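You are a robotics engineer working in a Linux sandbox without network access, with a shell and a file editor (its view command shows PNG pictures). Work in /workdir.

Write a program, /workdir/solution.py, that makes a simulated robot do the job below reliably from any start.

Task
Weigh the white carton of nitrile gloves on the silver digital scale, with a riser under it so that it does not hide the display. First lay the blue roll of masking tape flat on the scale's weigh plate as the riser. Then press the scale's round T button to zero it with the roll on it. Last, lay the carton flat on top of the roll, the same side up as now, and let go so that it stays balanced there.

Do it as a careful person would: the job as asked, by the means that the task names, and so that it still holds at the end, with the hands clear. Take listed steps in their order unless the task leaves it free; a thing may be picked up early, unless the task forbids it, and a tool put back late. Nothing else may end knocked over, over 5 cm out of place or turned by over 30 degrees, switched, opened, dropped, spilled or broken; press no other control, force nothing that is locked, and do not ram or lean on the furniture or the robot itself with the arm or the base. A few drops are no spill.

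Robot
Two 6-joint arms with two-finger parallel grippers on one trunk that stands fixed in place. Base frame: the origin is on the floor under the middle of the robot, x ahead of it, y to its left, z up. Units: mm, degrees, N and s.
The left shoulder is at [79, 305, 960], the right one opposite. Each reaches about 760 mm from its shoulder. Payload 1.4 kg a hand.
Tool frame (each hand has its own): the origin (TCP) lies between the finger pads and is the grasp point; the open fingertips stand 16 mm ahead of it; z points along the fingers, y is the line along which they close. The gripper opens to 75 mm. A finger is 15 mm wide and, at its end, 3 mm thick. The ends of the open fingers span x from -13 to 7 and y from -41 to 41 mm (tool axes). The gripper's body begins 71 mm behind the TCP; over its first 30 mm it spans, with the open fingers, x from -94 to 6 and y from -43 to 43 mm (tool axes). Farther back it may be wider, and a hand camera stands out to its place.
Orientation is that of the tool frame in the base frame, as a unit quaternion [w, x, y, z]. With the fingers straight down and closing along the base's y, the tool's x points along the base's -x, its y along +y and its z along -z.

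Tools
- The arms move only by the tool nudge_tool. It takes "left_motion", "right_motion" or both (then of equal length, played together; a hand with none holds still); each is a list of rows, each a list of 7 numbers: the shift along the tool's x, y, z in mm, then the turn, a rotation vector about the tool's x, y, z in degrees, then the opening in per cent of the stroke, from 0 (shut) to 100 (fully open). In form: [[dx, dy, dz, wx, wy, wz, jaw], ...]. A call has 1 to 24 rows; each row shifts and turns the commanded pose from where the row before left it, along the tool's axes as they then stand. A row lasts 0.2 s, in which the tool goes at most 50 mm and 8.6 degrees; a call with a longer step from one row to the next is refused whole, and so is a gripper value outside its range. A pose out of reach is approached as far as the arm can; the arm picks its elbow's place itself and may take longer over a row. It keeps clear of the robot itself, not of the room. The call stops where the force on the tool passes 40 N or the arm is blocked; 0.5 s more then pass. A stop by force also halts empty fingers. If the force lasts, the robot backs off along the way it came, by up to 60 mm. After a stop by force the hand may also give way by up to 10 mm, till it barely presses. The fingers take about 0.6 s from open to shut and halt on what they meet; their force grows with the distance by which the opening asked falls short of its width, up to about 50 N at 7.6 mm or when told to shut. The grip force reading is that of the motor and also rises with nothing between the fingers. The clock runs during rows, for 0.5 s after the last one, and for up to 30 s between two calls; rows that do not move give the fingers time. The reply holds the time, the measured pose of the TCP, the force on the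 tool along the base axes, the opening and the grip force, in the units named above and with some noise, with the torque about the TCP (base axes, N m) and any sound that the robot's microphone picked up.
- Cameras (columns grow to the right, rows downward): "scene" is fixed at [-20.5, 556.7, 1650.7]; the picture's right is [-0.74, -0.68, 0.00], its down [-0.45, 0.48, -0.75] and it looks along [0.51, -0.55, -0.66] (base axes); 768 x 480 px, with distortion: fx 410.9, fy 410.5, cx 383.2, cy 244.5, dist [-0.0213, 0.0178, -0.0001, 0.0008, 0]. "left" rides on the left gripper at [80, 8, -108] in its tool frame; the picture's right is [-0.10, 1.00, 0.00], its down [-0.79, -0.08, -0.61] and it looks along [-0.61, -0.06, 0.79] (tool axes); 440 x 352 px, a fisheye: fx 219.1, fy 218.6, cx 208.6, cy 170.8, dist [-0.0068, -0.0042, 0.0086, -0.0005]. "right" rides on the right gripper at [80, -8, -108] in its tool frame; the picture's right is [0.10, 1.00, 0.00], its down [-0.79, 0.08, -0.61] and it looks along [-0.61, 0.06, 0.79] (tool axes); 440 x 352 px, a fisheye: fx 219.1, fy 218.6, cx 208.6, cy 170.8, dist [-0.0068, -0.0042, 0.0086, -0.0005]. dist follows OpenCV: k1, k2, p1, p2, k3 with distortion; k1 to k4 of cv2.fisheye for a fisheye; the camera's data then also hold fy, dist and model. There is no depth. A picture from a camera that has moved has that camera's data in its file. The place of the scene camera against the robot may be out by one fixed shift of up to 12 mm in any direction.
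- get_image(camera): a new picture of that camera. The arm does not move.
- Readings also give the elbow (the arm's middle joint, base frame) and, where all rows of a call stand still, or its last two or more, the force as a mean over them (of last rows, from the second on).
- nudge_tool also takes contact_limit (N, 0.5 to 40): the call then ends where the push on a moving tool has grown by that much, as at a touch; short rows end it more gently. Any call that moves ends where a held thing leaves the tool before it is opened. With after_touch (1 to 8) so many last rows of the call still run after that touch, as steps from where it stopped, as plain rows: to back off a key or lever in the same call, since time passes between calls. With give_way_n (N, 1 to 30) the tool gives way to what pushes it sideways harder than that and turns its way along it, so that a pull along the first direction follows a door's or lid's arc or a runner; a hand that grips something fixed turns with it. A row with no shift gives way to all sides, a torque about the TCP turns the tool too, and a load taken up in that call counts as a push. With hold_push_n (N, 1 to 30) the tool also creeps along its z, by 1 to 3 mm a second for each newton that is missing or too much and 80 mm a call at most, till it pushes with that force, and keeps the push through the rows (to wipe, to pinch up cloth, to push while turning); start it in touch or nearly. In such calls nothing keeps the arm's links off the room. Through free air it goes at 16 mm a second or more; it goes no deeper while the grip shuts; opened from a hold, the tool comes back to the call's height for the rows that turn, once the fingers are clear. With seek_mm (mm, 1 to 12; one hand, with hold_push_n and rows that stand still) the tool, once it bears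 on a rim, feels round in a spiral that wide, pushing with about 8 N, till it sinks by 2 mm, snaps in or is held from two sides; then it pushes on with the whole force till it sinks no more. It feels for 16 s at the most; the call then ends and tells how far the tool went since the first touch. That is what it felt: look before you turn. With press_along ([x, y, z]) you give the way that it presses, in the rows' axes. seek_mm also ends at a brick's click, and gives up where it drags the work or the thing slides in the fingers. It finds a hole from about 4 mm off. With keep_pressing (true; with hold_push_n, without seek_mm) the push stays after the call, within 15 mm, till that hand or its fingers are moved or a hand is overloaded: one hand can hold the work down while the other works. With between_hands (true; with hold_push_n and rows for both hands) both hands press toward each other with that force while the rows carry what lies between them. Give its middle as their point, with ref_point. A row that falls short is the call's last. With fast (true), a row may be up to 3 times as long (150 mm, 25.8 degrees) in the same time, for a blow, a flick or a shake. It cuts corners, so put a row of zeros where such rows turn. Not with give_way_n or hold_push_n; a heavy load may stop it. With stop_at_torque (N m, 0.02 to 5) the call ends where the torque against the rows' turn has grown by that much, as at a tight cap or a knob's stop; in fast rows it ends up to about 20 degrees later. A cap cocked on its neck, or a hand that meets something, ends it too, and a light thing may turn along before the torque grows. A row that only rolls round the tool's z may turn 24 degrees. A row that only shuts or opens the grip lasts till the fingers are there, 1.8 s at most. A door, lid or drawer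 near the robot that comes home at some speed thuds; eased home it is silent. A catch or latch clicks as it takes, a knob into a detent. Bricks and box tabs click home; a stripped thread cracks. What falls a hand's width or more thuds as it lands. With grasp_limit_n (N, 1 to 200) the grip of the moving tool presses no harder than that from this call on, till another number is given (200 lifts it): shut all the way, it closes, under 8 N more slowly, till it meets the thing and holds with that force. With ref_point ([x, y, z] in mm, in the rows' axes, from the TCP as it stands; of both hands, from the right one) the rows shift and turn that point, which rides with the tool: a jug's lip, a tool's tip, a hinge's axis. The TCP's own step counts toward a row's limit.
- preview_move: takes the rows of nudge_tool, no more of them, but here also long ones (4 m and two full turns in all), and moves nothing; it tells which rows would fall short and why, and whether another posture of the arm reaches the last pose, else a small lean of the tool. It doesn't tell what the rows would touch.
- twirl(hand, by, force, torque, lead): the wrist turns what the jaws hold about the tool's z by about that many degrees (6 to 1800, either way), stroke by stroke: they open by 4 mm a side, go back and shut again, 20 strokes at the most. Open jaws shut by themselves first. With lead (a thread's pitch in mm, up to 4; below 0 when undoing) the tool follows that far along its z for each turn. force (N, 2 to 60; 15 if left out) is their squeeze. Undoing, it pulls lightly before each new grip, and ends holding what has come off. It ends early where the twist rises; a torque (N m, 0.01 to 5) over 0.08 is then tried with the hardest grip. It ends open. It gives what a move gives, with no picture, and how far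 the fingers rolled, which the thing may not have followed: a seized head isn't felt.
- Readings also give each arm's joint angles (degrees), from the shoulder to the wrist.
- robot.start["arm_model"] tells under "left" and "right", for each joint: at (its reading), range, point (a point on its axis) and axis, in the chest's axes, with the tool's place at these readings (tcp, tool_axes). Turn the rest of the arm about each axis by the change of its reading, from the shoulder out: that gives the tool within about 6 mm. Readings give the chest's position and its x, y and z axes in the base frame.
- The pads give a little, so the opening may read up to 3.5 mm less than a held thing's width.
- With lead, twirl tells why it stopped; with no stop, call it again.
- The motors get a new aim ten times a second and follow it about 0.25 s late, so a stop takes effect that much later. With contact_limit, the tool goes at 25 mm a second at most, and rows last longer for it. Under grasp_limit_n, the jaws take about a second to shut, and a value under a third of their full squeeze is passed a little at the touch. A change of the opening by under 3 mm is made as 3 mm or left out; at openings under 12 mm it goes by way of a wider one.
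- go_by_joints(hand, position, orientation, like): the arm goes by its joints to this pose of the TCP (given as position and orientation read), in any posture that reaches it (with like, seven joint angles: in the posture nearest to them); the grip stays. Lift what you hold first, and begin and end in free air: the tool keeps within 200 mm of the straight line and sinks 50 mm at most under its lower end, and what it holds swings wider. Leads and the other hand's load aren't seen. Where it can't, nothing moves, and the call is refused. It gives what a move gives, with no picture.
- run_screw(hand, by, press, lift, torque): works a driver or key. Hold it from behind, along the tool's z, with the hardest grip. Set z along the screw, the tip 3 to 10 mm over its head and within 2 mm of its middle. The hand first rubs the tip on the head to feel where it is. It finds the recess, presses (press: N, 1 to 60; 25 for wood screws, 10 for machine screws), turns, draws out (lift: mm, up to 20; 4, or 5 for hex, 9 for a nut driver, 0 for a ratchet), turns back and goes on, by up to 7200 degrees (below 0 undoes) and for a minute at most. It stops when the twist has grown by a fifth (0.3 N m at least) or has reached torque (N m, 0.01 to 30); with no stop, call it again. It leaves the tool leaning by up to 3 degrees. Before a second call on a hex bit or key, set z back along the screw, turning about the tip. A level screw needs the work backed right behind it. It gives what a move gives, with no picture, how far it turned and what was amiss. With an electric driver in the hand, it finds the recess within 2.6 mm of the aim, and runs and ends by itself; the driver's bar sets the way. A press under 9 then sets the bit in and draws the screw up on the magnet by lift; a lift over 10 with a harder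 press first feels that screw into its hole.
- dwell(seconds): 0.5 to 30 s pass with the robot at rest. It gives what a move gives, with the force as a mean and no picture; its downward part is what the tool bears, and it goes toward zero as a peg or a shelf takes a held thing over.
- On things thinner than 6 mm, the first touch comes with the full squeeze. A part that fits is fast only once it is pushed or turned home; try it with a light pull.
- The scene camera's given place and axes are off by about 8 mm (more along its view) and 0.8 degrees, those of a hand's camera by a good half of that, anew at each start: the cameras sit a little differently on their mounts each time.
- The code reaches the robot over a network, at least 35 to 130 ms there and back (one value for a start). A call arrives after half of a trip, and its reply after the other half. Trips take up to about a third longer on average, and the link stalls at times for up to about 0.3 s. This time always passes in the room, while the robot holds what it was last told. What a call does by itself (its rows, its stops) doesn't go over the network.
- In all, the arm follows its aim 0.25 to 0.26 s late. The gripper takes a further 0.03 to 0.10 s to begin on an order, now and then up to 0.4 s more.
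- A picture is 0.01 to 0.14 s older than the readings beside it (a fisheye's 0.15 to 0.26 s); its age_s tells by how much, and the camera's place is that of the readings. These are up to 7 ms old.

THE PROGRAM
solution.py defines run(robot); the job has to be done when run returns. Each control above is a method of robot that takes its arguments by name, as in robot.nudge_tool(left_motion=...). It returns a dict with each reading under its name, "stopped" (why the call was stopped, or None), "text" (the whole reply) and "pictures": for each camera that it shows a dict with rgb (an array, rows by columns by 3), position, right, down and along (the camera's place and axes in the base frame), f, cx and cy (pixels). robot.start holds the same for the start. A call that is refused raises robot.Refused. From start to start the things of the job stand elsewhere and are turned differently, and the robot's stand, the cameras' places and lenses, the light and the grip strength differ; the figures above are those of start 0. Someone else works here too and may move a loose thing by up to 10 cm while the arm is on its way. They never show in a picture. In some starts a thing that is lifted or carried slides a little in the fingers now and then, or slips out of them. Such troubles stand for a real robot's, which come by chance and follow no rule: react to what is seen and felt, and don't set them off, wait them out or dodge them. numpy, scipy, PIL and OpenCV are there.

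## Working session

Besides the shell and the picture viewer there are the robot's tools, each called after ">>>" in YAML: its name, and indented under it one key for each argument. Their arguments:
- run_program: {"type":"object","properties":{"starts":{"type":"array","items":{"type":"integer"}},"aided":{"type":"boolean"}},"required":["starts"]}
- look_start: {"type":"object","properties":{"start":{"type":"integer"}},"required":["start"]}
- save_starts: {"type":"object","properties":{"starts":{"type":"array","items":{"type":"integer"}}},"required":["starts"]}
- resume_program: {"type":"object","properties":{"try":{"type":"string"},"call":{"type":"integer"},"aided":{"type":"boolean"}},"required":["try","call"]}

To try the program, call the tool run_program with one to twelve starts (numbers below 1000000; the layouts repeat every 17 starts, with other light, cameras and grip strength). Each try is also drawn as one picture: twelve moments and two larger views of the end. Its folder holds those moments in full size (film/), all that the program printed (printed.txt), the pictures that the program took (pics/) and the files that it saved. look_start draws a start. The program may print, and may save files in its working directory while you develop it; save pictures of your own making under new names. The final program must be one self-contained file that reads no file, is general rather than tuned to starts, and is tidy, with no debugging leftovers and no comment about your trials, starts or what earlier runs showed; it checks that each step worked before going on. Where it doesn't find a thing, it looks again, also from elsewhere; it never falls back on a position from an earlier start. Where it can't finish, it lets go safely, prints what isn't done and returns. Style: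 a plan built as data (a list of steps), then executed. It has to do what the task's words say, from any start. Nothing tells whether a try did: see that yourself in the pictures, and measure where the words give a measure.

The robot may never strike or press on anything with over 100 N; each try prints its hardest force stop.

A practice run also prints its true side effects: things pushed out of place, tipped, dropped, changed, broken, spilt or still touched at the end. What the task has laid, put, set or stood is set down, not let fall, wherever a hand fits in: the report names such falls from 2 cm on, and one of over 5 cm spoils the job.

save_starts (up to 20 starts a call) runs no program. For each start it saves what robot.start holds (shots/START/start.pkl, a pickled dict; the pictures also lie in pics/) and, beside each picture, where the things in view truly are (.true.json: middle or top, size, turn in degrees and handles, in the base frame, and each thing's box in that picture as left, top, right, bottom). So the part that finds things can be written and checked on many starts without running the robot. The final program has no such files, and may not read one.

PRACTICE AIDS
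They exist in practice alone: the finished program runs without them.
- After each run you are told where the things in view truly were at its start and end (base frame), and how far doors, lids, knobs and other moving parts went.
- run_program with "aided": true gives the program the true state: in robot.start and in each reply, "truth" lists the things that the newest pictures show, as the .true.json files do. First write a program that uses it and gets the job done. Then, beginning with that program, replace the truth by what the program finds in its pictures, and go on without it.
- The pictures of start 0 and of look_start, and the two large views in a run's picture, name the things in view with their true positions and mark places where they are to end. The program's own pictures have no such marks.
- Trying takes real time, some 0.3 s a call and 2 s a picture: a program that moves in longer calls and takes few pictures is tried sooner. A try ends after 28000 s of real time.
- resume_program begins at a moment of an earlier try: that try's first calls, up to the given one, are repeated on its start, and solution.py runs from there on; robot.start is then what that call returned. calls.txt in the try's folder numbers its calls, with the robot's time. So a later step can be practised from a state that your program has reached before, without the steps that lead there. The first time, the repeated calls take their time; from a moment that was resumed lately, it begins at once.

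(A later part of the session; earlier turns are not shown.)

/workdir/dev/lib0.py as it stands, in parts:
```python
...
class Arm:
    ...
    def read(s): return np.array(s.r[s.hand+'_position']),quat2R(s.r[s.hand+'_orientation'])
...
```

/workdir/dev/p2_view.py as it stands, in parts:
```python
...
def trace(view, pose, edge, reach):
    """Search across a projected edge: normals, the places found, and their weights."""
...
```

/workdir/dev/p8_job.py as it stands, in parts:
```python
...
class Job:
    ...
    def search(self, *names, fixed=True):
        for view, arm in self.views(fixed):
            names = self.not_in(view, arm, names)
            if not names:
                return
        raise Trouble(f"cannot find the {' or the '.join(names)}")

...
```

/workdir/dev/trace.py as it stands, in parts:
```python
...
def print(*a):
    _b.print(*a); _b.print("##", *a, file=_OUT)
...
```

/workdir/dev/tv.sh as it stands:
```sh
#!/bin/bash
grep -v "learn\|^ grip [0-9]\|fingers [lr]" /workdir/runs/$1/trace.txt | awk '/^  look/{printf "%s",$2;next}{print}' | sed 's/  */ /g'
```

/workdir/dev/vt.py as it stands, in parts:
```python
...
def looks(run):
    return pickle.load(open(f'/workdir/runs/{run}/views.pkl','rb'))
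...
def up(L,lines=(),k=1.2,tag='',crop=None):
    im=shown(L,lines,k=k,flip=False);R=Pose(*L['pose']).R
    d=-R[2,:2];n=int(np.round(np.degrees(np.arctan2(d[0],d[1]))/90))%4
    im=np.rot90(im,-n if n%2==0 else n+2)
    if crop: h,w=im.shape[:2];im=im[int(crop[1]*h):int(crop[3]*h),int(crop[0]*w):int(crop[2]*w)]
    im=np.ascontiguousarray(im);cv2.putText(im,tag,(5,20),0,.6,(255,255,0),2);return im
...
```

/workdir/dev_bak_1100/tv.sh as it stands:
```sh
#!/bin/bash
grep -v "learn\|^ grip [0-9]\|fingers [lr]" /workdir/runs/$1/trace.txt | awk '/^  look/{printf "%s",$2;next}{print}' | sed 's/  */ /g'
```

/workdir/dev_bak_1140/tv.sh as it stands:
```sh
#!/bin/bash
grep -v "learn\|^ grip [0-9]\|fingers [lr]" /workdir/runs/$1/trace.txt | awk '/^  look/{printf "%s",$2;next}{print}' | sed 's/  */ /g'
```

View /workdir/runs/030_start133/film.png

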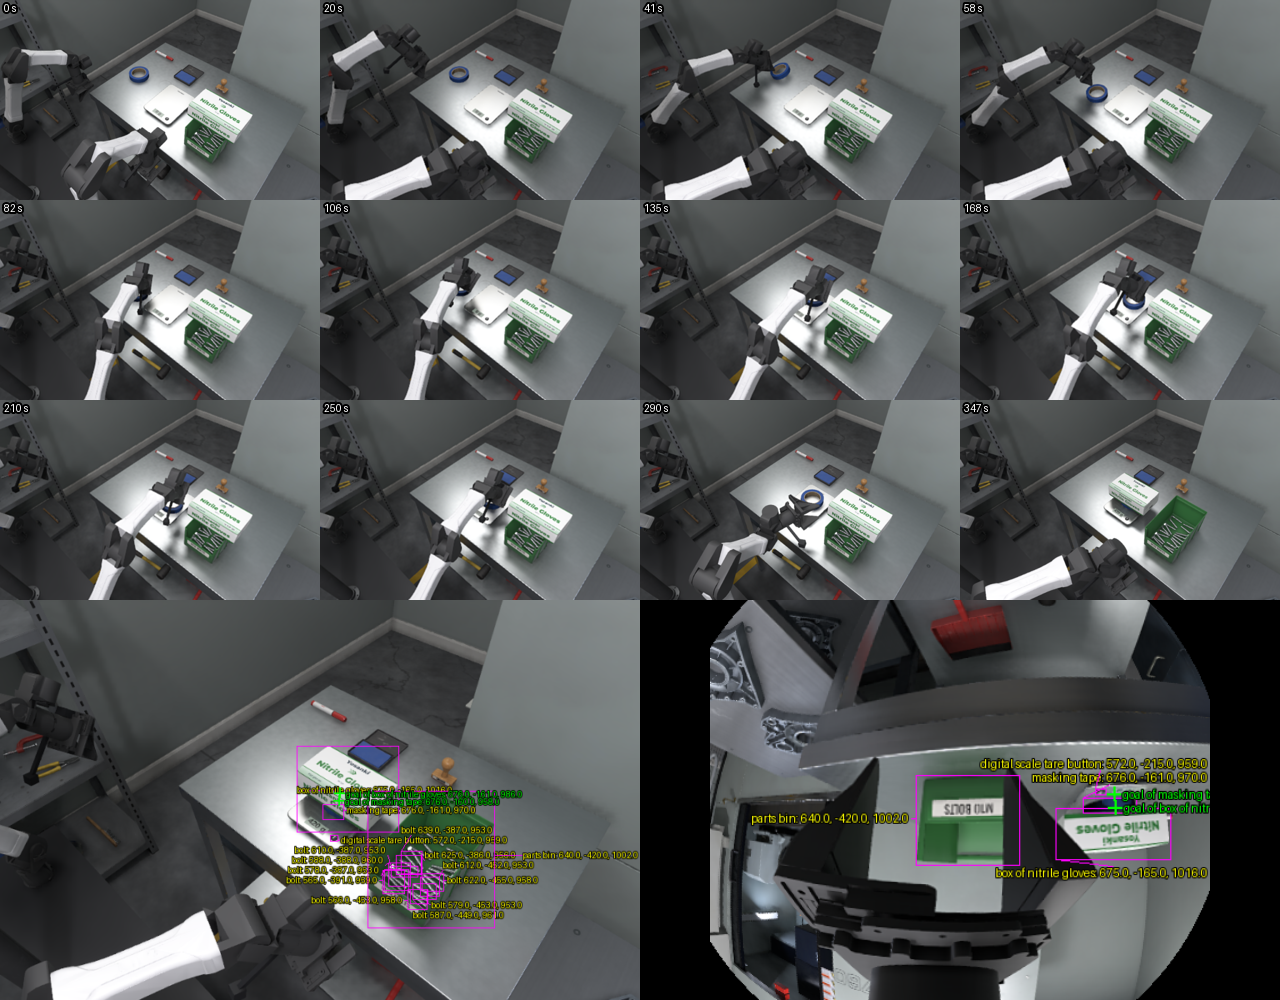

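```bash
cd /workdir/dev; grep -n "fingers\| grip " ../runs/030_start133/trace.txt | head -40 | cut -c1-120 | tr '\n' ';'; cat > d2.py <<'EOF'
from vt import *
Ls=looks('030_start133')
ims=[up(Ls[i],k=1.0,tag=f'#{i}') for i in (5,6,7,11,17,18,21,28,34,40,46,47)]
h=max(i.shape[0] for i in ims);w=max(i.shape[1] for i in ims)
ims=[cv2.copyMakeBorder(i,0,h-i.shape[0],0,w-i.shape[1],0) for i in ims]
cv2.imwrite('/tmp/d2.png',np.vstack([np.hstack(ims[i:i+4]) for i in (0,4,8)])[...,::-1])
EOF
python3 d2.py
```

```text
10:   fingers left [-0.45 -2.86 2.99] 1.0;13:   fingers right [1.73 -2.64 0.03] 0.89;28: grip 48.0 47.9 0.0;53: grip 0 18.0 57.0;63: grip 48.0 47.5 0.0;66: grip 48.0 47.9 0.0;92: grip 0 18.7 57.1;97: grip 48.0 48.2 0.0;111: grip 48.0 48.2 0.1;137: grip 0 17.3 56.7;162: grip 48.0 47.5 0.1;188: grip 48.0 47.5 0.0;213: grip 0 19.4 57.0;218: grip 48.0 48.2 0.0;232: grip 48.0 48.2 0.0;255: grip 0 19.1 56.9;260: grip 48.0 47.9 0.1;274: grip 48.0 47.9 0.2;296: grip 0 18.0 57.3;301: grip 48.0 48.2 0.1;315: grip 48.0 48.2 0.2;337: grip 0 17.3 57.2;359: grip 48.0 48.2 0.0;372: grip 0 0.0 42.1;418:   grip plan ('right', array([14., 84.,  0.]), -15, False);419: grip 75.0 74.5 0.1;460: grip 0 64.1 56.4;480: grip 75.0 74.9 0.0;
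```

View /tmp/d2.png

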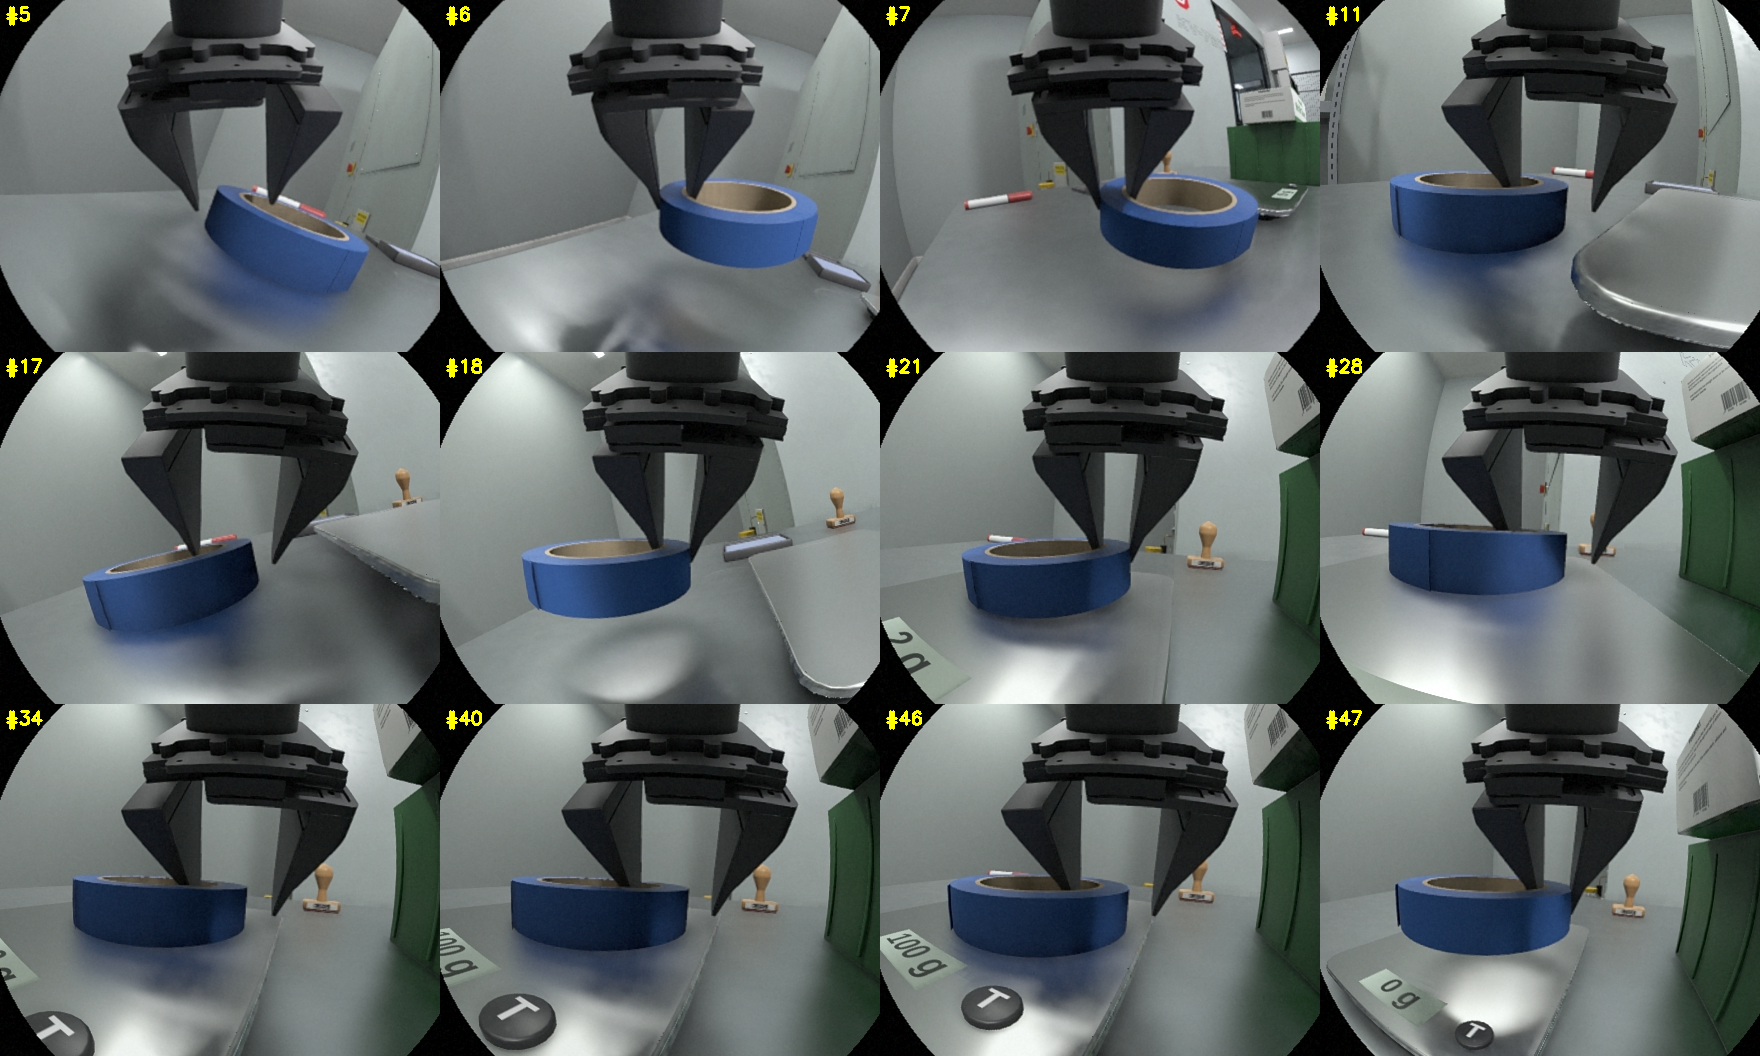

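```bash
cd /workdir/dev; cat > s1.py <<'EOF'
import glob,re
rows=[]
for d in sorted(glob.glob('/workdir/runs/0[23]*')):
    L=open(d+'/trace.txt').read().split('\n');take=None
    for i,l in enumerate(L):
        if 'take RollTake' in l or l.strip().startswith('take'): take=l
        m=re.match(r' grip 0 ([\d.]+) ([\d.]+)',l)
        if m and 8<float(m[1])<30 and take:
            pre=[x for x in L[max(0,i-8):i] if x.startswith(' t')][-1]
            nxt=[x for x in L[i+1:i+4] if x.startswith(' t')][0]
            held=[x for x in L[i+1:i+12] if 'held ' in x and 'thing' not in x]
            t=re.search(r'side=(-?\d).*tilt=(\d+).*lean=(\d+)',take)
            rows.append((d.split('/')[-1],pre.split()[1],t and t.groups(),float(m[1]),float(m[2]),re.search(r'err (\[.*?\])',pre)[1],'LOST' if 'left the tool' in nxt else re.search(r' w([\d.]+)',nxt)[1], (re.search(r'moved (.*) q',held[0]) or [0,'none'])[1] if held and 'left the tool' not in nxt else ''))
for r in sorted(rows,key=lambda r:(r[2] and r[2][1] or '',r[3])): print(*r)
EOF
python3 s1.py | sed "s/[(),']//g; s/_start/_/" 
```

```text
030_124 l 1 35 0 16.4 57.1 [1.3 -0.8 2.2] 16.4 [2.2 -0 -1.6] [0.1 0.7 0]
022_29 l 1 35 0 16.6 60.5 [1.3 0.1 -1.3] 16.6 [1.6 0.6 2.5] [-0.5 0.1 -0]
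029_114 l 1 35 0 16.6 60.4 [0.9 0.3 -0.4] 16.6 [1.9 0.1 1.2] [-0.5 0.1 -0]
020_20 l 1 35 0 16.7 59.9 [0.5 1.1 0.9] 15.9 [5.4 -0 -4.1] [-0.7 -3.4 -0]
025_63 l 1 35 0 16.8 59.6 [-1.5 0.8 -0.4] 16.8 [1.5 0.3 0.7] [-0.5 0.5 -0]
028_71 l 1 35 0 16.8 59.8 [0.1 1.2 -2] 16.8 [0.5 0.6 1.7] [-0.2 -0.2 -0]
028_73 l 1 35 0 16.8 58.0 [-0.1 0.3 1.2] 16.8 [2.8 -0.4 1.1] [-0.6 0.7 0]
030_122 l 1 35 0 16.8 59.7 [-0.3 -1.6 -1.5] 16.8 [0.8 0.9 2.2] [-0.1 -0 -0]
028_69 l 1 35 0 16.9 55.1 [-0.8 0.1 -0] 16.9 [1.7 0.3 0.6] [-0.7 -0.2 0]
029_110 l 1 35 0 16.9 52.7 [-0.1 -0.2 -0.6] 16.9 [1.9 0.4 1.2] [-0.1 0.5 0]
025_59 l 1 35 0 17.0 53.0 [-1.5 1.1 -2.1] 16.6 [2.5 0.1 2.1] [-1.3 -2 0]
030_120 l 1 35 0 17.1 55.2 [-0.2 1.3 -0.2] 17.1 [1.4 0.6 2.4] [-0.8 -0 0]
025_59 l 1 35 0 17.2 53.0 [1.1 0.1 -1.4] 17.2 [1.3 0.9 1.7] [0.2 0.8 0]
021_25 l 1 35 0 17.3 53.6 [0.8 0.7 1.6] 17.3 [2.3 0 -0.4] [-0.1 0.9 0]
023_41 l 1 35 0 18.0 54.2 [-3.3 0.5 -1.3] 18.0 [2.9 -0.3 1.3] [0 -0.2 0]
028_92 l 1 35 0 18.0 54.0 [-2.1 0.1 -1.3] 18.0 [2.3 0.1 1.5] [0.1 -0.4 0]
030_126 l 1 35 0 18.2 54.2 [-0.7 0.5 1.5] 18.2 [4.2 -0.9 -1.8] [-0.6 0.4 0]
020_24 l 1 35 0 18.3 54.0 [0.1 0.1 -1.2] 18.3 [2 0.1 3] [0.2 0.2 0]
025_58 l 1 35 0 18.5 53.7 [0.6 0.3 -1.7] 18.5 [3.4 -0.5 1] [0.4 0.7 0]
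023_41 l 1 35 0 18.7 54.0 [-0.4 0.5 2.1] 18.7 [3.3 -2.7 -1.3] [0.3 0.2 0]
025_61 l 1 35 0 18.7 55.9 [-1.7 0.9 0.7] 18.7 [3.1 -0.6 0.7] [-0.4 0.7 0]
030_123 l 1 35 0 18.8 54.2 [-0.5 -0 1.7] 18.8 [2.1 -0.2 0.5] [-0 0.5 0]
020_21 l 1 35 0 18.9 53.8 [-0.8 1.1 1.6] 18.9 [3.1 -0.7 -0.8] [0.1 0.4 0]
023_38 l 1 35 0 18.9 54.4 [-3.5 1.2 -1.4] 18.9 [2.9 -0.4 1.7] [-0.1 0 0]
021_27 l 1 35 0 19.0 55.7 [0.4 0.6 0.7] 19.0 [1.8 -0.1 1.6] [-0.2 0.5 0]
022_27 l 1 35 0 19.0 56.2 [-0.4 -0.2 -1.1] 19.0 [2.2 -0.3 0.6] [-0.1 0.5 0]
028_72 l 1 35 0 19.0 54.3 [-0.8 1 -0.2] 19.0 [4.5 -1.7 1.1] [-0.9 0.2 0]
029_112 l 1 35 0 19.0 55.5 [-0.5 0.9 -0.3] 18.9 [3.4 -0.8 1.8] [-0.3 0.4 0]
020_23 l 1 40 0 17.2 58.1 [0.1 -0.1 0.8] 17.2 [0.7 0.6 1] [-0.6 0.4 -0]
021_26 r -1 40 0 17.6 49.8 [-0.1 -0 -1.4] 17.6 [2 0.7 2.1] [0.6 0.3 -0]
023_34 l 1 40 0 17.7 49.5 [1.1 0.7 3.5] 17.3 [4.5 -0.1 -3.3] [-0.1 -2.6 0]
024_51 l 1 40 0 17.8 49.6 [-0.9 0 0.7] 17.6 [1.8 0.8 0.2] [0.6 0.4 -0]
030_119 l 1 40 0 17.8 50.2 [0.4 -1.1 0.8] 17.8 [2.2 0.4 -0.8] [0.2 0.7 -0]
022_30 l 1 40 0 18.0 59.5 [1.2 1.3 3.3] 18.0 [2 -0.2 -2.8] [-0.4 1 -0]
024_40 l 1 40 0 18.2 58.5 [-0.1 1.2 0] 18.2 [0.8 0.3 1.2] [-0.4 0.4 0]
025_64 l 1 40 0 18.2 59.7 [-0.9 1.9 3.1] 18.2 [3 -0.5 -2.7] [-0.4 1 -0]
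030_125 l 1 40 0 18.2 57.8 [-0.3 -0 -1.5] 18.2 [0.6 0.5 3] [-0.8 0.5 0]
029_108 l 1 40 0 18.3 57.7 [-1.5 -0.3 1.5] LOST 
020_17 l 1 40 0 18.4 49.6 [1.6 0.8 3.4] 18.4 [4.4 -0.9 -1] [-0.1 0.6 -0]
025_68 l 1 40 0 18.4 50.2 [1.8 0.6 1.9] 18.4 [4.5 -0.8 -1.5] [-0 0.5 -0]
025_57 l 1 40 0 18.6 57.5 [-0.9 -0.4 -1.3] 18.6 [0.6 0.4 3.1] [-1.1 -0.1 0]
020_19 r -1 40 0 18.8 59.8 [-2.7 -1 -1] 18.8 [1.9 1.4 1.4] [0.4 -0.1 -0]
029_108 l 1 40 0 18.8 58.2 [0.3 -0.6 0.8] 18.8 [0.7 0.5 0.4] [-0.1 0.2 0]
020_23 l 1 40 0 18.9 57.9 [0.1 -0.3 -2.9] 18.6 [-0.4 0.4 4] [-0.6 -0.2 0]
022_32 l 1 40 0 18.9 53.1 [0.6 -0.8 0.2] 18.9 [1.2 0.1 0.6] [0.1 0.5 0]
024_47 l 1 40 0 18.9 59.9 [-1.7 1.5 -0.4] 18.9 [1.6 0.3 1.3] [-0.1 0.2 -0]
025_68 l 1 40 0 18.9 50.2 [1.6 0.9 2.7] 18.9 [2.6 -2.4 -1.9] [-0.3 0.5 0]
028_66 l 1 40 0 18.9 53.0 [0.9 1.2 0.6] 18.9 [2.1 -0.7 0.7] [-0.4 0.8 0]
029_117 l 1 40 0 18.9 52.6 [0.6 -0.4 1.1] 18.9 [2 -0.1 0.3] [-0.2 0.3 0]
030_134 l 1 40 0 18.9 53.9 [-1.5 -0.4 3.1] 18.9 [2.5 -0.5 -1.6] [-0 0.8 0]
030_126 l 1 40 0 19.0 53.8 [-0.2 -0.4 -0.1] LOST 
025_66 l 1 40 0 19.1 53.0 [-0.1 0.7 0.8] 18.9 [2.3 -0.6 1.5] [-0.3 0.4 0]
029_115 l 1 40 0 19.1 60.6 [-0.9 -1.8 0.1] 19.1 [0.9 0.3 3.2] [-0.1 0.1 -0]
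028_83 l 1 40 0 19.2 52.8 [-1.3 -0.2 -1.4] 19.2 [1.9 -0.1 2.9] [-0.4 0.1 0]
025_65 l 1 45 24 15.5 56.8 [-0.9 0.8 2.8] 15.2 [13.1 0.1 -13.7] [3.8 -3.9 0]
030_133 r -1 45 0 17.3 57.2 [2.3 -0.4 1.6] 17.3 [2.3 -0.7 -2.8] [-0.1 1.3 -0]
022_19 l 1 45 0 17.8 60.3 [-0.4 -0.6 0.1] 17.8 [-0.8 3 3.8] [-1.5 0 -0]
023_36 l 1 45 0 18.0 59.5 [-0.3 2.5 0.7] 18.0 [0.6 0.3 -0.8] [1.4 2.1 0]
028_84 l -1 45 0 18.0 56.0 [-0.5 -0.8 2.1] 17.2 [3.4 -2.2 -0.1] [-0.2 -3.6 -0]
029_116 l 1 45 24 18.0 57.5 [-2.4 -0.8 -1] 18.0 none
030_133 l 1 45 24 18.0 57.0 [-0.5 -0.5 1.1] 18.0 none
020_19 l 1 45 0 18.2 60.1 [-0.6 0.1 -1] 18.2 [-2 5.5 7.9] [-1.7 -2.2 -0]
021_31 r -1 45 0 18.3 56.8 [-0.7 1.7 1.7] 18.3 [0.1 -0.3 1] [0 1.3 -0]
025_60 l 1 45 0 18.4 50.5 [1.6 -0.4 2.8] 18.4 [3.1 -0.4 -2.7] [0.3 1.4 0]
030_121 l 1 45 0 18.4 59.7 [-2.7 -0 -2.9] 18.4 [-0.4 1.1 1.6] [0.3 1 0]
024_53 l 1 45 0 18.5 59.8 [0.5 -0.7 -1] 18.5 [2 0.3 -0.3] [0.4 1.5 -0]
028_70 l 1 45 0 18.5 59.9 [0.7 0.2 -0.3] 18.5 [1.2 0.1 1.1] [-0.1 1.6 0]
023_36 r 1 45 0 18.6 59.5 [-0.8 -1.8 2.2] 18.6 [1.9 1.6 -1.7] [-1.8 1.1 -0]
030_133 r -1 45 0 18.7 57.1 [2.1 -0.5 2.4] LOST 
025_65 r -1 45 0 18.8 57.5 [-2.5 -0.5 -0.6] 18.8 [0.9 0.1 0.5] [0.3 0.2 -0]
028_84 l 1 45 0 19.0 56.1 [2.9 0.4 0.9] 19.0 [2.4 -0.4 -0.5] [-0.3 0.8 -0]
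029_118 l 1 45 0 19.1 55.8 [0.8 1.3 2.5] 18.7 [4.4 -0.4 -2] [-0.8 -3.3 0]
030_152 l 1 45 0 19.1 56.3 [-1.6 0.1 1.3] 19.1 none
021_33 l 1 45 0 19.2 56.0 [-1.4 -2.2 2.1] 19.2 none
024_50 l 1 45 0 19.2 55.6 [-0.4 0.3 -1.3] 19.2 [-0.1 -0.1 1.9] [-0.8 1.7 -0]
028_101 l 1 45 0 19.2 56.2 [-0.7 0.2 -0.4] 19.1 none
028_62 l 1 45 0 19.2 53.8 [1.9 0.6 2.4] 19.2 none
029_102 l 1 45 0 19.2 49.5 [0.5 0.6 -2.6] 19.2 [-2.8 1.7 4.2] [-1.3 1.9 -0]
029_116 r 1 45 0 19.2 56.7 [1.4 1.3 0.9] 19.2 [1.9 1.6 0] [-0.4 0.3 0]
029_113 l 1 45 0 19.3 54.6 [-0.8 0 0.1] 19.3 [1.7 0.4 0.6] [0.2 0.6 0]
021_26 l 1 45 0 19.4 49.8 [1 0.1 -1.5] 19.4 [-1.1 2.6 3.9] [-0.6 1.7 -0]
022_28 l 1 45 0 19.4 54.0 [-0.9 -0.5 -1.6] 19.4 [1.6 0.4 1.7] [0.2 0.4 0]
025_67 l 1 45 0 19.4 56.0 [0.9 0 -1.5] 19.4 [1.7 0.2 1.1] [0.3 1.2 -0]
028_96 l 1 45 0 19.4 54.7 [-0.8 1.7 0.3] 19.4 [2.7 -0 1.3] [-0 0.9 -0]
029_135 l 1 45 0 19.4 55.4 [-0.4 1 -2.1] 19.4 none
030_130 l 1 45 0 19.4 53.5 [0.2 -0.7 -1.2] 19.4 [0.9 0.5 1.7] [-0.1 0.9 0]
021_28 l 1 45 0 19.5 54.0 [-0.4 1.1 -0.5] 19.5 [0.9 0.5 3.6] [0.1 0.8 0]
024_45 l 1 45 0 19.5 54.0 [-0.2 0.2 0.1] 19.5 [0.3 1.4 3] [-0.5 1.5 -0]
025_62 l 1 45 0 19.6 54.2 [-0.8 -1 -1.9] 19.6 [-1.3 3.8 5.6] [0.1 -1.1 -0]
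030_130 l 1 45 0 19.6 54.3 [0.6 -1.1 0.1] LOST 
030_152 l 1 49 16 16.8 56.4 [1.4 -0.4 -3.3] 16.8 [4.7 0.6 -6.9] [3.1 -2.4 0]
030_133 r -1 49 16 17.3 56.7 [-1.6 0.3 1.2] 17.3 none
021_31 l 1 49 16 17.6 56.7 [0.9 1.5 2.9] 17.6 none
030_133 r -1 49 0 18.0 57.3 [0.7 0.1 2.5] LOST 
029_111 l 1 49 0 18.5 50.0 [0.1 -1.2 1.8] 18.5 [-2 6.3 3.5] [0.7 -1.5 -0]
021_26 l 1 49 16 19.1 49.7 [-1.2 2 1.2] 19.1 [2.5 1.3 -12.6] [9 2.1 0]
028_101 l 1 49 0 19.1 56.4 [0.6 0.4 -0.2] 19.1 [-0.5 1.4 3.1] [0.8 1.2 0]
030_133 r -1 49 0 19.1 56.9 [-1.4 1.2 0.6] LOST 
030_133 r -1 49 0 19.4 57.0 [1.6 -2.2 -0.2] LOST 
025_67 l 1 49 16 19.8 56.1 [-0 -0.1 -2.6] 19.5 [-0.8 2.6 -4.1] [5.2 -0.5 -0]
```

```bash
cd /workdir/dev; for r in 021_start26 025_start59 028_start84 029_start108 030_start126 030_start130; do echo == $r; ./tv.sh $r | grep -v "surprise\|scale score" | grep -B4 -A7 "left the tool" | grep -v "^##\|STEP\|relax" | head -10 | cut -c1-125; done; python3 ev.py 030 | cut -c1-420
```

```text
== 021_start26
 t32 l [637 233 961] err [1 0.1 -1.5] [0.1 -0.1 0.1] sl48 w48.1 
#5 found roll [626.9 187 940.7] [-0.4 2.8 -0] q0.64
 t36 l [615 236 1003] err [-0.5 0.6 -4.1] [-0 0.7 0.1] sl47 w19.4 
#6 held roll [603.8 192.6 982.1] moved [-1.1 2.6 3.9] [-0.6 1.7 -0] q0.53 w 19.4
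 t38 l [557 -24 1005] err [37.4 160.5 1.8] [-0.6 0.6 7.9] sl21 w0.0 stopped in row 8 (left hand): the held thing left the too
 t45 l [574 142 1049] err [0.9 -0.4 -3.9] [0.1 0.2 -0.1] sl44 w48.4 
 t47 l [469 138 1075] err [-0.6 -0.2 1.2] [0.1 -0 0] sl16 w48.4 
#7 found roll [599.1 108.2 937] [-0 -0.3 -0] q1.00
 t49 l [406 56 1095] err [-0.2 0.4 -0.5] [-0.2 0.5 0.2] sl12 w48.4 
== 025_start59
 t32 l [576 258 961] err [1.1 0.1 -1.4] [0 -0.3 0] sl47 w48.0 
#5 found roll [569.1 211.3 940.8] [-0.1 0.4 0] q0.95
 t36 l [555 260 1003] err [-1.8 -0.8 -5.3] [-0.1 0.6 -0.1] sl40 w17.2 
#6 held roll [545.5 213.9 978.9] moved [1.3 0.9 1.7] [0.2 0.8 0] q1.00 w 17.2
 t39 l [487 32 1007] err [44.2 140.6 -2.9] [-0.4 0.1 15.2] sl40 w0.0 stopped in row 7 (left hand): the held thing left the to
 t46 l [510 178 1046] err [0.4 -0 -2.1] [0 0.3 0.1] sl35 w47.6 
 t48 l [405 171 1075] err [0.7 -0.2 0.9] [-0.2 -0.4 0] sl24 w47.6 
#7 found roll [532.4 173.3 936.9] [0.1 -0.7 -0] q1.00
 t50 l [404 62 1095] err [-1 0 -2.1] [-0.1 0.4 0.2] sl15 w47.6 
== 028_start84
 t36 l [568 300 961] err [2.9 0.4 0.9] [0.2 -0.6 -0] sl69 w48.0 
#5 found roll [564.5 253.8 940.7] [0.3 -0.1 -0] q0.85
 t40 l [546 300 1003] err [0.1 0.1 0.6] [-0.3 0.2 0] sl62 w19.0 
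#6 held roll [543.1 252.6 982.2] moved [2.4 -0.4 -0.5] [-0.3 0.8 -0] q0.87 w 19.0
 t43 l [636 88 1015] err [-27.7 71 3.4] [0.1 1.4 -1.2] sl25 w0.0 stopped in row 10 (left hand): the held thing left the tool;
 t50 l [587 164 1060] err [-0.1 -0.8 -3.3] [0 0.2 -0.3] sl56 w47.5 
 t52 l [468 160 1093] err [0.4 0.9 -0.1] [-0 -0.1 -0.1] sl16 w47.5 
#7 found roll [589.5 151.4 949.1] [-12.9 -0.6 -0] q1.00
 t54 l [458 132 1095] err [-0.6 -0.7 1.6] [-0.1 0.1 0] sl15 w47.5 
== 029_start108
 t35 l [614 425 1003] err [0.6 0 1.3] [0 -0.3 -0.1] sl18 w48.1 
#4 found roll [642.4 383.2 940.8] [-0.2 -0.2 -0] q0.99
 t37 l [635 430 961] err [-1.5 -0.3 1.5] [0.2 -0.1 -0.2] sl19 w48.1 
#5 found roll [643.4 381 940.5] [0 0.1 -0] q0.92
 t41 l [613 425 1003] err [1 1.4 -0.8] [0.1 0 0.2] sl19 w0.0 stopped in row 6 (left hand): the held thing left the tool; the 
 t48 l [592 421 1043] err [0.9 -0.4 -1.5] [0.1 0.3 0] sl13 w47.6 
 t50 l [502 362 1075] err [-1.3 0.8 -2.4] [-0.1 0.4 0.1] sl13 w47.6 
#6 found roll [613.6 396.3 938.5] [1.5 -0.1 -0] q1.00
 t53 l [445 172 1095] err [-1.7 -0.8 0.3] [-0 0.3 0.1] sl12 w47.6 
== 030_start126
 t31 l [626 190 1003] err [0.5 0.7 0.8] [-0.1 -0.2 -0.2] sl11 w47.9 
#4 found roll [641.6 140.2 942] [-0.2 -0.3 -0] q0.94
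 t34 l [645 187 961] err [-0.2 -0.4 -0.1] [0.5 0.1 -0.2] sl13 w47.9 
#5 found roll [642.2 140.3 941.4] [0 0.4 -0] q0.83
 t38 l [624 191 1003] err [3.9 -2.2 1.7] [-0.4 -0.8 0.2] sl13 w0.0 stopped in row 7 (left hand): the held thing left the tool
 t45 l [606 194 1047] err [0.8 -0 -0.4] [-0 -0.1 0] sl7 w47.9 
 t47 l [508 175 1075] err [-0.7 0.3 -5.2] [0.3 1 -0.1] sl15 w47.9 
#6 found roll [621.8 137.1 936.5] [0.3 -0.3 -0] q0.92
 t49 l [421 60 1095] err [-0.1 -0.2 1.1] [-0.3 -0.1 0] sl14 w47.9 
== 030_start130
 t32 l [563 310 1003] err [-1 1.5 -0.1] [-0.1 0 0.3] sl58 w48.1 
#4 found roll [581.1 263.3 939.5] [-0.1 0.2 -0] q1.00
 t35 l [585 310 961] err [0.6 -1.1 0.1] [-0.1 -0.5 -0.2] sl65 w48.1 
#5 found roll [581.3 260.7 940.5] [-0 0.4 -0] q0.89
 t38 l [563 310 1003] err [4.8 0.6 6.5] [0 -1.7 -0] sl57 w0.0 stopped in row 6 (left hand): the held thing left the tool; the
 t45 l [546 309 1051] err [1.5 -0.7 -1.5] [-0.1 0.2 -0.2] sl51 w47.7 
 t47 l [445 271 1075] err [-0.8 0.5 0.6] [-0.2 -0.2 0.1] sl22 w47.7 
#6 found roll [569.6 267.6 937.8] [0.3 -0.4 -0] q1.00
 t50 l [435 90 1095] err [1.8 -1.3 -0.8] [0.2 0.1 0.1] sl13 w47.7 
030_start119 w[28, 29]click | left [14. 84. 0] -20 False | carton jump [ 35. -17.] | carton jump [-36.  16.] | carton jump [ 36. -13.]
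030_start120 roll jump [ 6. 31.] | roll slid [2.2, -1.4, 0.8] [-3.0, -3.6, 0.0] q0.85 | w[29, 28]click | left [14. 84. 0] -20 False | carton jump [ 3. 33.] | carton jump [ -2. -33.] | carton jump [ 2. 34.] | t123 err [  3.4   0.  -11.6]
030_start121 roll jump [ 17. -26.] | scale jump [-11. -31.] | scale jump [28. 17.] | roll jump [31. 28.] | w[30, 31]click | right [14. 84. 0] -10 False | carton jump [38. -3.] | carton jump [-39.   2.] | carton jump [ 34. -12.]
030_start122 w[29, 28]click | no carton@carton | left [14. 84. 0] -20 False
030_start123 roll slid [1.2, -1.6, 0.4] [-3.6, -3.1, 0.0] q0.9 | no scale@scale | w[29, 29]click | left [14. 84. 0] -20 False | carton slid [-6.6, -1.4, 0.6] [-0.5, -0.0, -3.0] q0.98
030_start124 w[29, 29]click | left [14. 84. 0] -20 False
030_start125 scale jump [ 6. 38.] | t45 err [ -3.7   0.2 -25.9] | t59 err [ -4.1   1.4 -11.8] | no scale@roll | scale jump [ 7. 44.] | roll jump [-32.  14.] | no scale@scale | w[29, 29]click | left [ 4. 84. 0] -20 False | carton jump [28. 28.] | left [-16. 84.  0] -20 False | carton jump [-29. -27.]
030_start126 roll jump [ 56. -55.] | lay the roll on the weigh plate: the left arm was stopped (stopped in row 7 (left hand): the held thing left the t | w[28, 29]click | left [14. 84. 0] -20 False
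030_start130 lay the roll on the weigh plate: the left arm was stopped (stopped in row 6 (left hand): the held thing left the t | no scale@scale | w[28, 28]click | right [ 14. -84.  0] 10 False | carton slid [-6.0, 3.9, -1.4] [-0.6, 0.4, 2.2] q0.98
030_start133 scale jump [-37.   4.] | held w 18.0@roll | roll slid [9.5, -3.3, -12.3] [-0.0, -8.0, -0.0] q0.96 | lay the roll on the weigh plate: the right arm was stopped (stopped in row 7 (right hand): the held thing left the | roll jump [64. 25.] | held w 17.3@roll | no scale@roll | held w 17.3@roll | t129 err [11.1  1.5 11.3] | roll jump [  49. -185.] | lay the roll on the weigh plate: the right arm was stopped (
030_start134 no scale@scale | w[28, 29]click | left [14. 84. 0] -20 False | carton jump [34. -6.] | right [14. 84. 0] -10 False | carton jump [-34.   6.]
030_start152 held w 19.1@roll | w[29, 29]click | right [ 14. -88.  0] 20 False | scale jump [40. 16.] | lay the carton on the roll: the roll has shifted. | scale jump [-37. -15.] | roll slid [4.7, 0.6, -6.9] [3.1, -2.4, 0.0] q0.87 | w[29, 30]click | right [-26. -88.  0] 10 False
```

```bash
cd /workdir/dev; cat trace.py | head -60; ./tv.sh 030_start125 | grep -v "surprise\|scale score" | sed -n '/STEP lay the roll/,/STEP zero/p' | cut -c1-130 | tail -32
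```

```text
import pickle as _pickle, builtins as _b, time as _time
_LOG = []; _MOVES = []
_OUT = open("trace.txt", "w", buffering=1)
_T0 = _time.time()
def print(*a):
    _b.print(*a); _b.print("##", *a, file=_OUT)
def TRACE(kind, *a):
    print = lambda *x: _b.print(*x, file=_OUT)
    f = lambda v, n=1: str(np.round(np.asarray(v, float), n).tolist()).replace(", ", " ").replace(".0 ", " ").replace(".0]", "]")
    if kind == "move":
        arm, goal, stopped = a; p = arm.pose
        print(f" t{arm.readings['t']:.0f} {arm.hand[0]}", f(goal.p, 0), "err", f(p.p - goal.p), f(rotvec(p.R @ goal.R.T)), "sl%.0f" % arm.slack(goal), "w%.1f" % arm.opening, stopped or "", "SHORT" if any("reach" in k for k in arm.readings) else "", arm.readings.pop("heard", None) or "")
        for k in [k for k in arm.readings if "reach" in k]: del arm.readings[k]
    elif kind == "adapt":
        arm, turned, miss = a
        _MOVES.append(dict(hand=arm.hand, t=arm.readings["t"], aim=arm.kinematics.inverse(arm.aim)[0], joints=arm.joints, sense=arm.sense, turned=turned, miss=miss, weight=arm.weight, give=arm.give(arm.joints), bias=arm.bias, friction=arm.friction))
    elif kind == "grip": print(" grip", a[0].jaw, a[0].opening, a[0].reading("finger_force"))
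    elif kind == "look":
        arm, picture, view = a
        _LOG.append(dict(hand=arm.hand, picture=picture, pose=(view.pose.p, view.pose.R), doubt=view.doubt, clear=view.clear > .5, tool=(arm.pose.p, arm.pose.R), opening=arm.opening, t=arm.readings["t"], joints=arm.joints, offsets=arm.offsets))
        print(f"  look #{len(_LOG) - 1}")
    elif kind == "snap": a[0].look()
    elif kind == "learn": print("   learn", f(a[2]), "off", f(a[0].offsets))
    elif kind == "found": print("   found", a[0], *((f(a[1].pose.p), f(rotvec(a[1].pose.R)), "q%.2f" % a[1].quality) if a[1] else ("NONE",)))
    elif kind == "held":
        job, s = a
        if s:
            was = job.arm.pose @ job.load.held
            print("   held", job.load.name, f(s.pose.p), "moved", f(s.pose.p - was.p), f(rotvec(s.pose.R @ was.R.T)), "q%.2f" % s.quality, "w", job.arm.opening)
        else: print("   held NONE w", job.arm.opening)
    elif kind == "display": pass
    elif kind == "print":
        if a[1] < .9: print("   print", f(a, 2))
    elif kind == "step": print("STEP", a[0], "real %.0f" % (_time.time() - _T0))
    else: print("  ", kind, *[f(x, 2) if isinstance(x, (np.ndarray, float)) else x for x in a])

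_plain_run = run
def run(robot):
    try: _plain_run(robot)
    finally: _pickle.dump(_LOG, open("views.pkl", "wb")); _pickle.dump(_MOVES, open("moves.pkl", "wb"))
#2 found roll [635.5 388.8 939.3] [-1.6 -0.1 -0] q0.96
 t29 l [607 433 1003] err [0.9 -0.3 1.2] [0.2 -0.2 -0.1] sl23 w47.9 
#3 found roll [640.4 380.5 943.7] [-0.8 0.1 -0] q0.94
 t30 l [613 424 1003] err [-0.4 -0.2 -2.1] [0.1 0.2 -0] sl19 w47.9 
#4 found roll [641 382.5 940.4] [-0.2 0.1 -0] q0.95
 t32 l [634 429 961] err [-0.3 -0 -1.5] [-0 0.2 0.1] sl20 w47.9 
#5 found roll [643.2 381.5 940.7] [-0.2 0.5 -0] q0.85
 t36 l [612 424 1003] err [0.6 0.9 -5.2] [-0.2 0.8 0.3] sl20 w18.2 
#6 held roll [621.1 379.4 980.1] moved [0.6 0.5 3] [-0.8 0.5 0] q0.87 w 18.2
 t41 l [587 153 1007] err [-0.6 -0.1 -1.9] [0.1 0.4 -0.3] sl36 w18.2 
#7 held roll [572 108.3 987] moved [-0.4 -0 -0] [0 0.2 0] q0.76 w 18.2
 found scale [625.7 95.1 959.7] [0.1 0.3 7] q0.74
 t45 l [634 141 997] err [-3.7 0.2 -25.9] [1.1 3.7 0.2] sl1 w18.2 
#8 held roll [612.7 97.9 952.3] moved [-1.1 0.2 0.1] [0.1 0.5 0] q0.80 w 18.2
 t46 l [640 140 987] err [0.5 -1.3 8.6] [-0.5 -1.2 -0.1] sl3 w18.2 
 t47 l [640 140 987] err [1.3 -2.6 1.6] [-0.4 -0.6 -0.1] sl3 w18.2 
 t48 l [640 140 987] err [0.5 -1.8 -6.6] [0.1 0.9 -0.2] sl3 w18.2 
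 t50 l [640 140 987] err [0.8 -1.7 5] [-0.3 -0.8 -0.2] sl3 w18.2 
 t52 l [642 139 974] err [-4.6 0.6 5.9] [0.3 0.5 0.1] sl6 w18.2 
 t54 l [637 139 980] err [0 0 0] [0 0 0] sl4 w18.2 relax 
 t57 l [616 145 1022] err [0.2 0.9 0.8] [0.1 -0 0] sl3 w48.2 
 t59 l [457 156 1094] err [-4.1 1.4 -11.8] [0.3 1.6 0.1] sl11 w48.2 
 found scale NONE
 found roll [664 105.9 1013.3] [-1.5 -9.1 0] q1.00
 found scale NONE
 t64 l [320 300 1170] err [0.5 0 1.9] [0.4 -0.3 0.2] sl1 w48.2 
 found scale [632.7 139.3 951.4] [1.2 1.3 5.8] q0.74
 t69 l [472 184 1092] err [-1 -0.2 -1.7] [0.2 0.3 -0.3] sl10 w48.2 
 found scale [631 110.3 953.7] [-0.8 1.5 5.2] q0.75
 found roll [631.6 120.2 962.1] [1.3 -2.3 -0] q0.96
 offset [-5.99 4.72 0.16]
STEP zero the scale with its T button real 118
```

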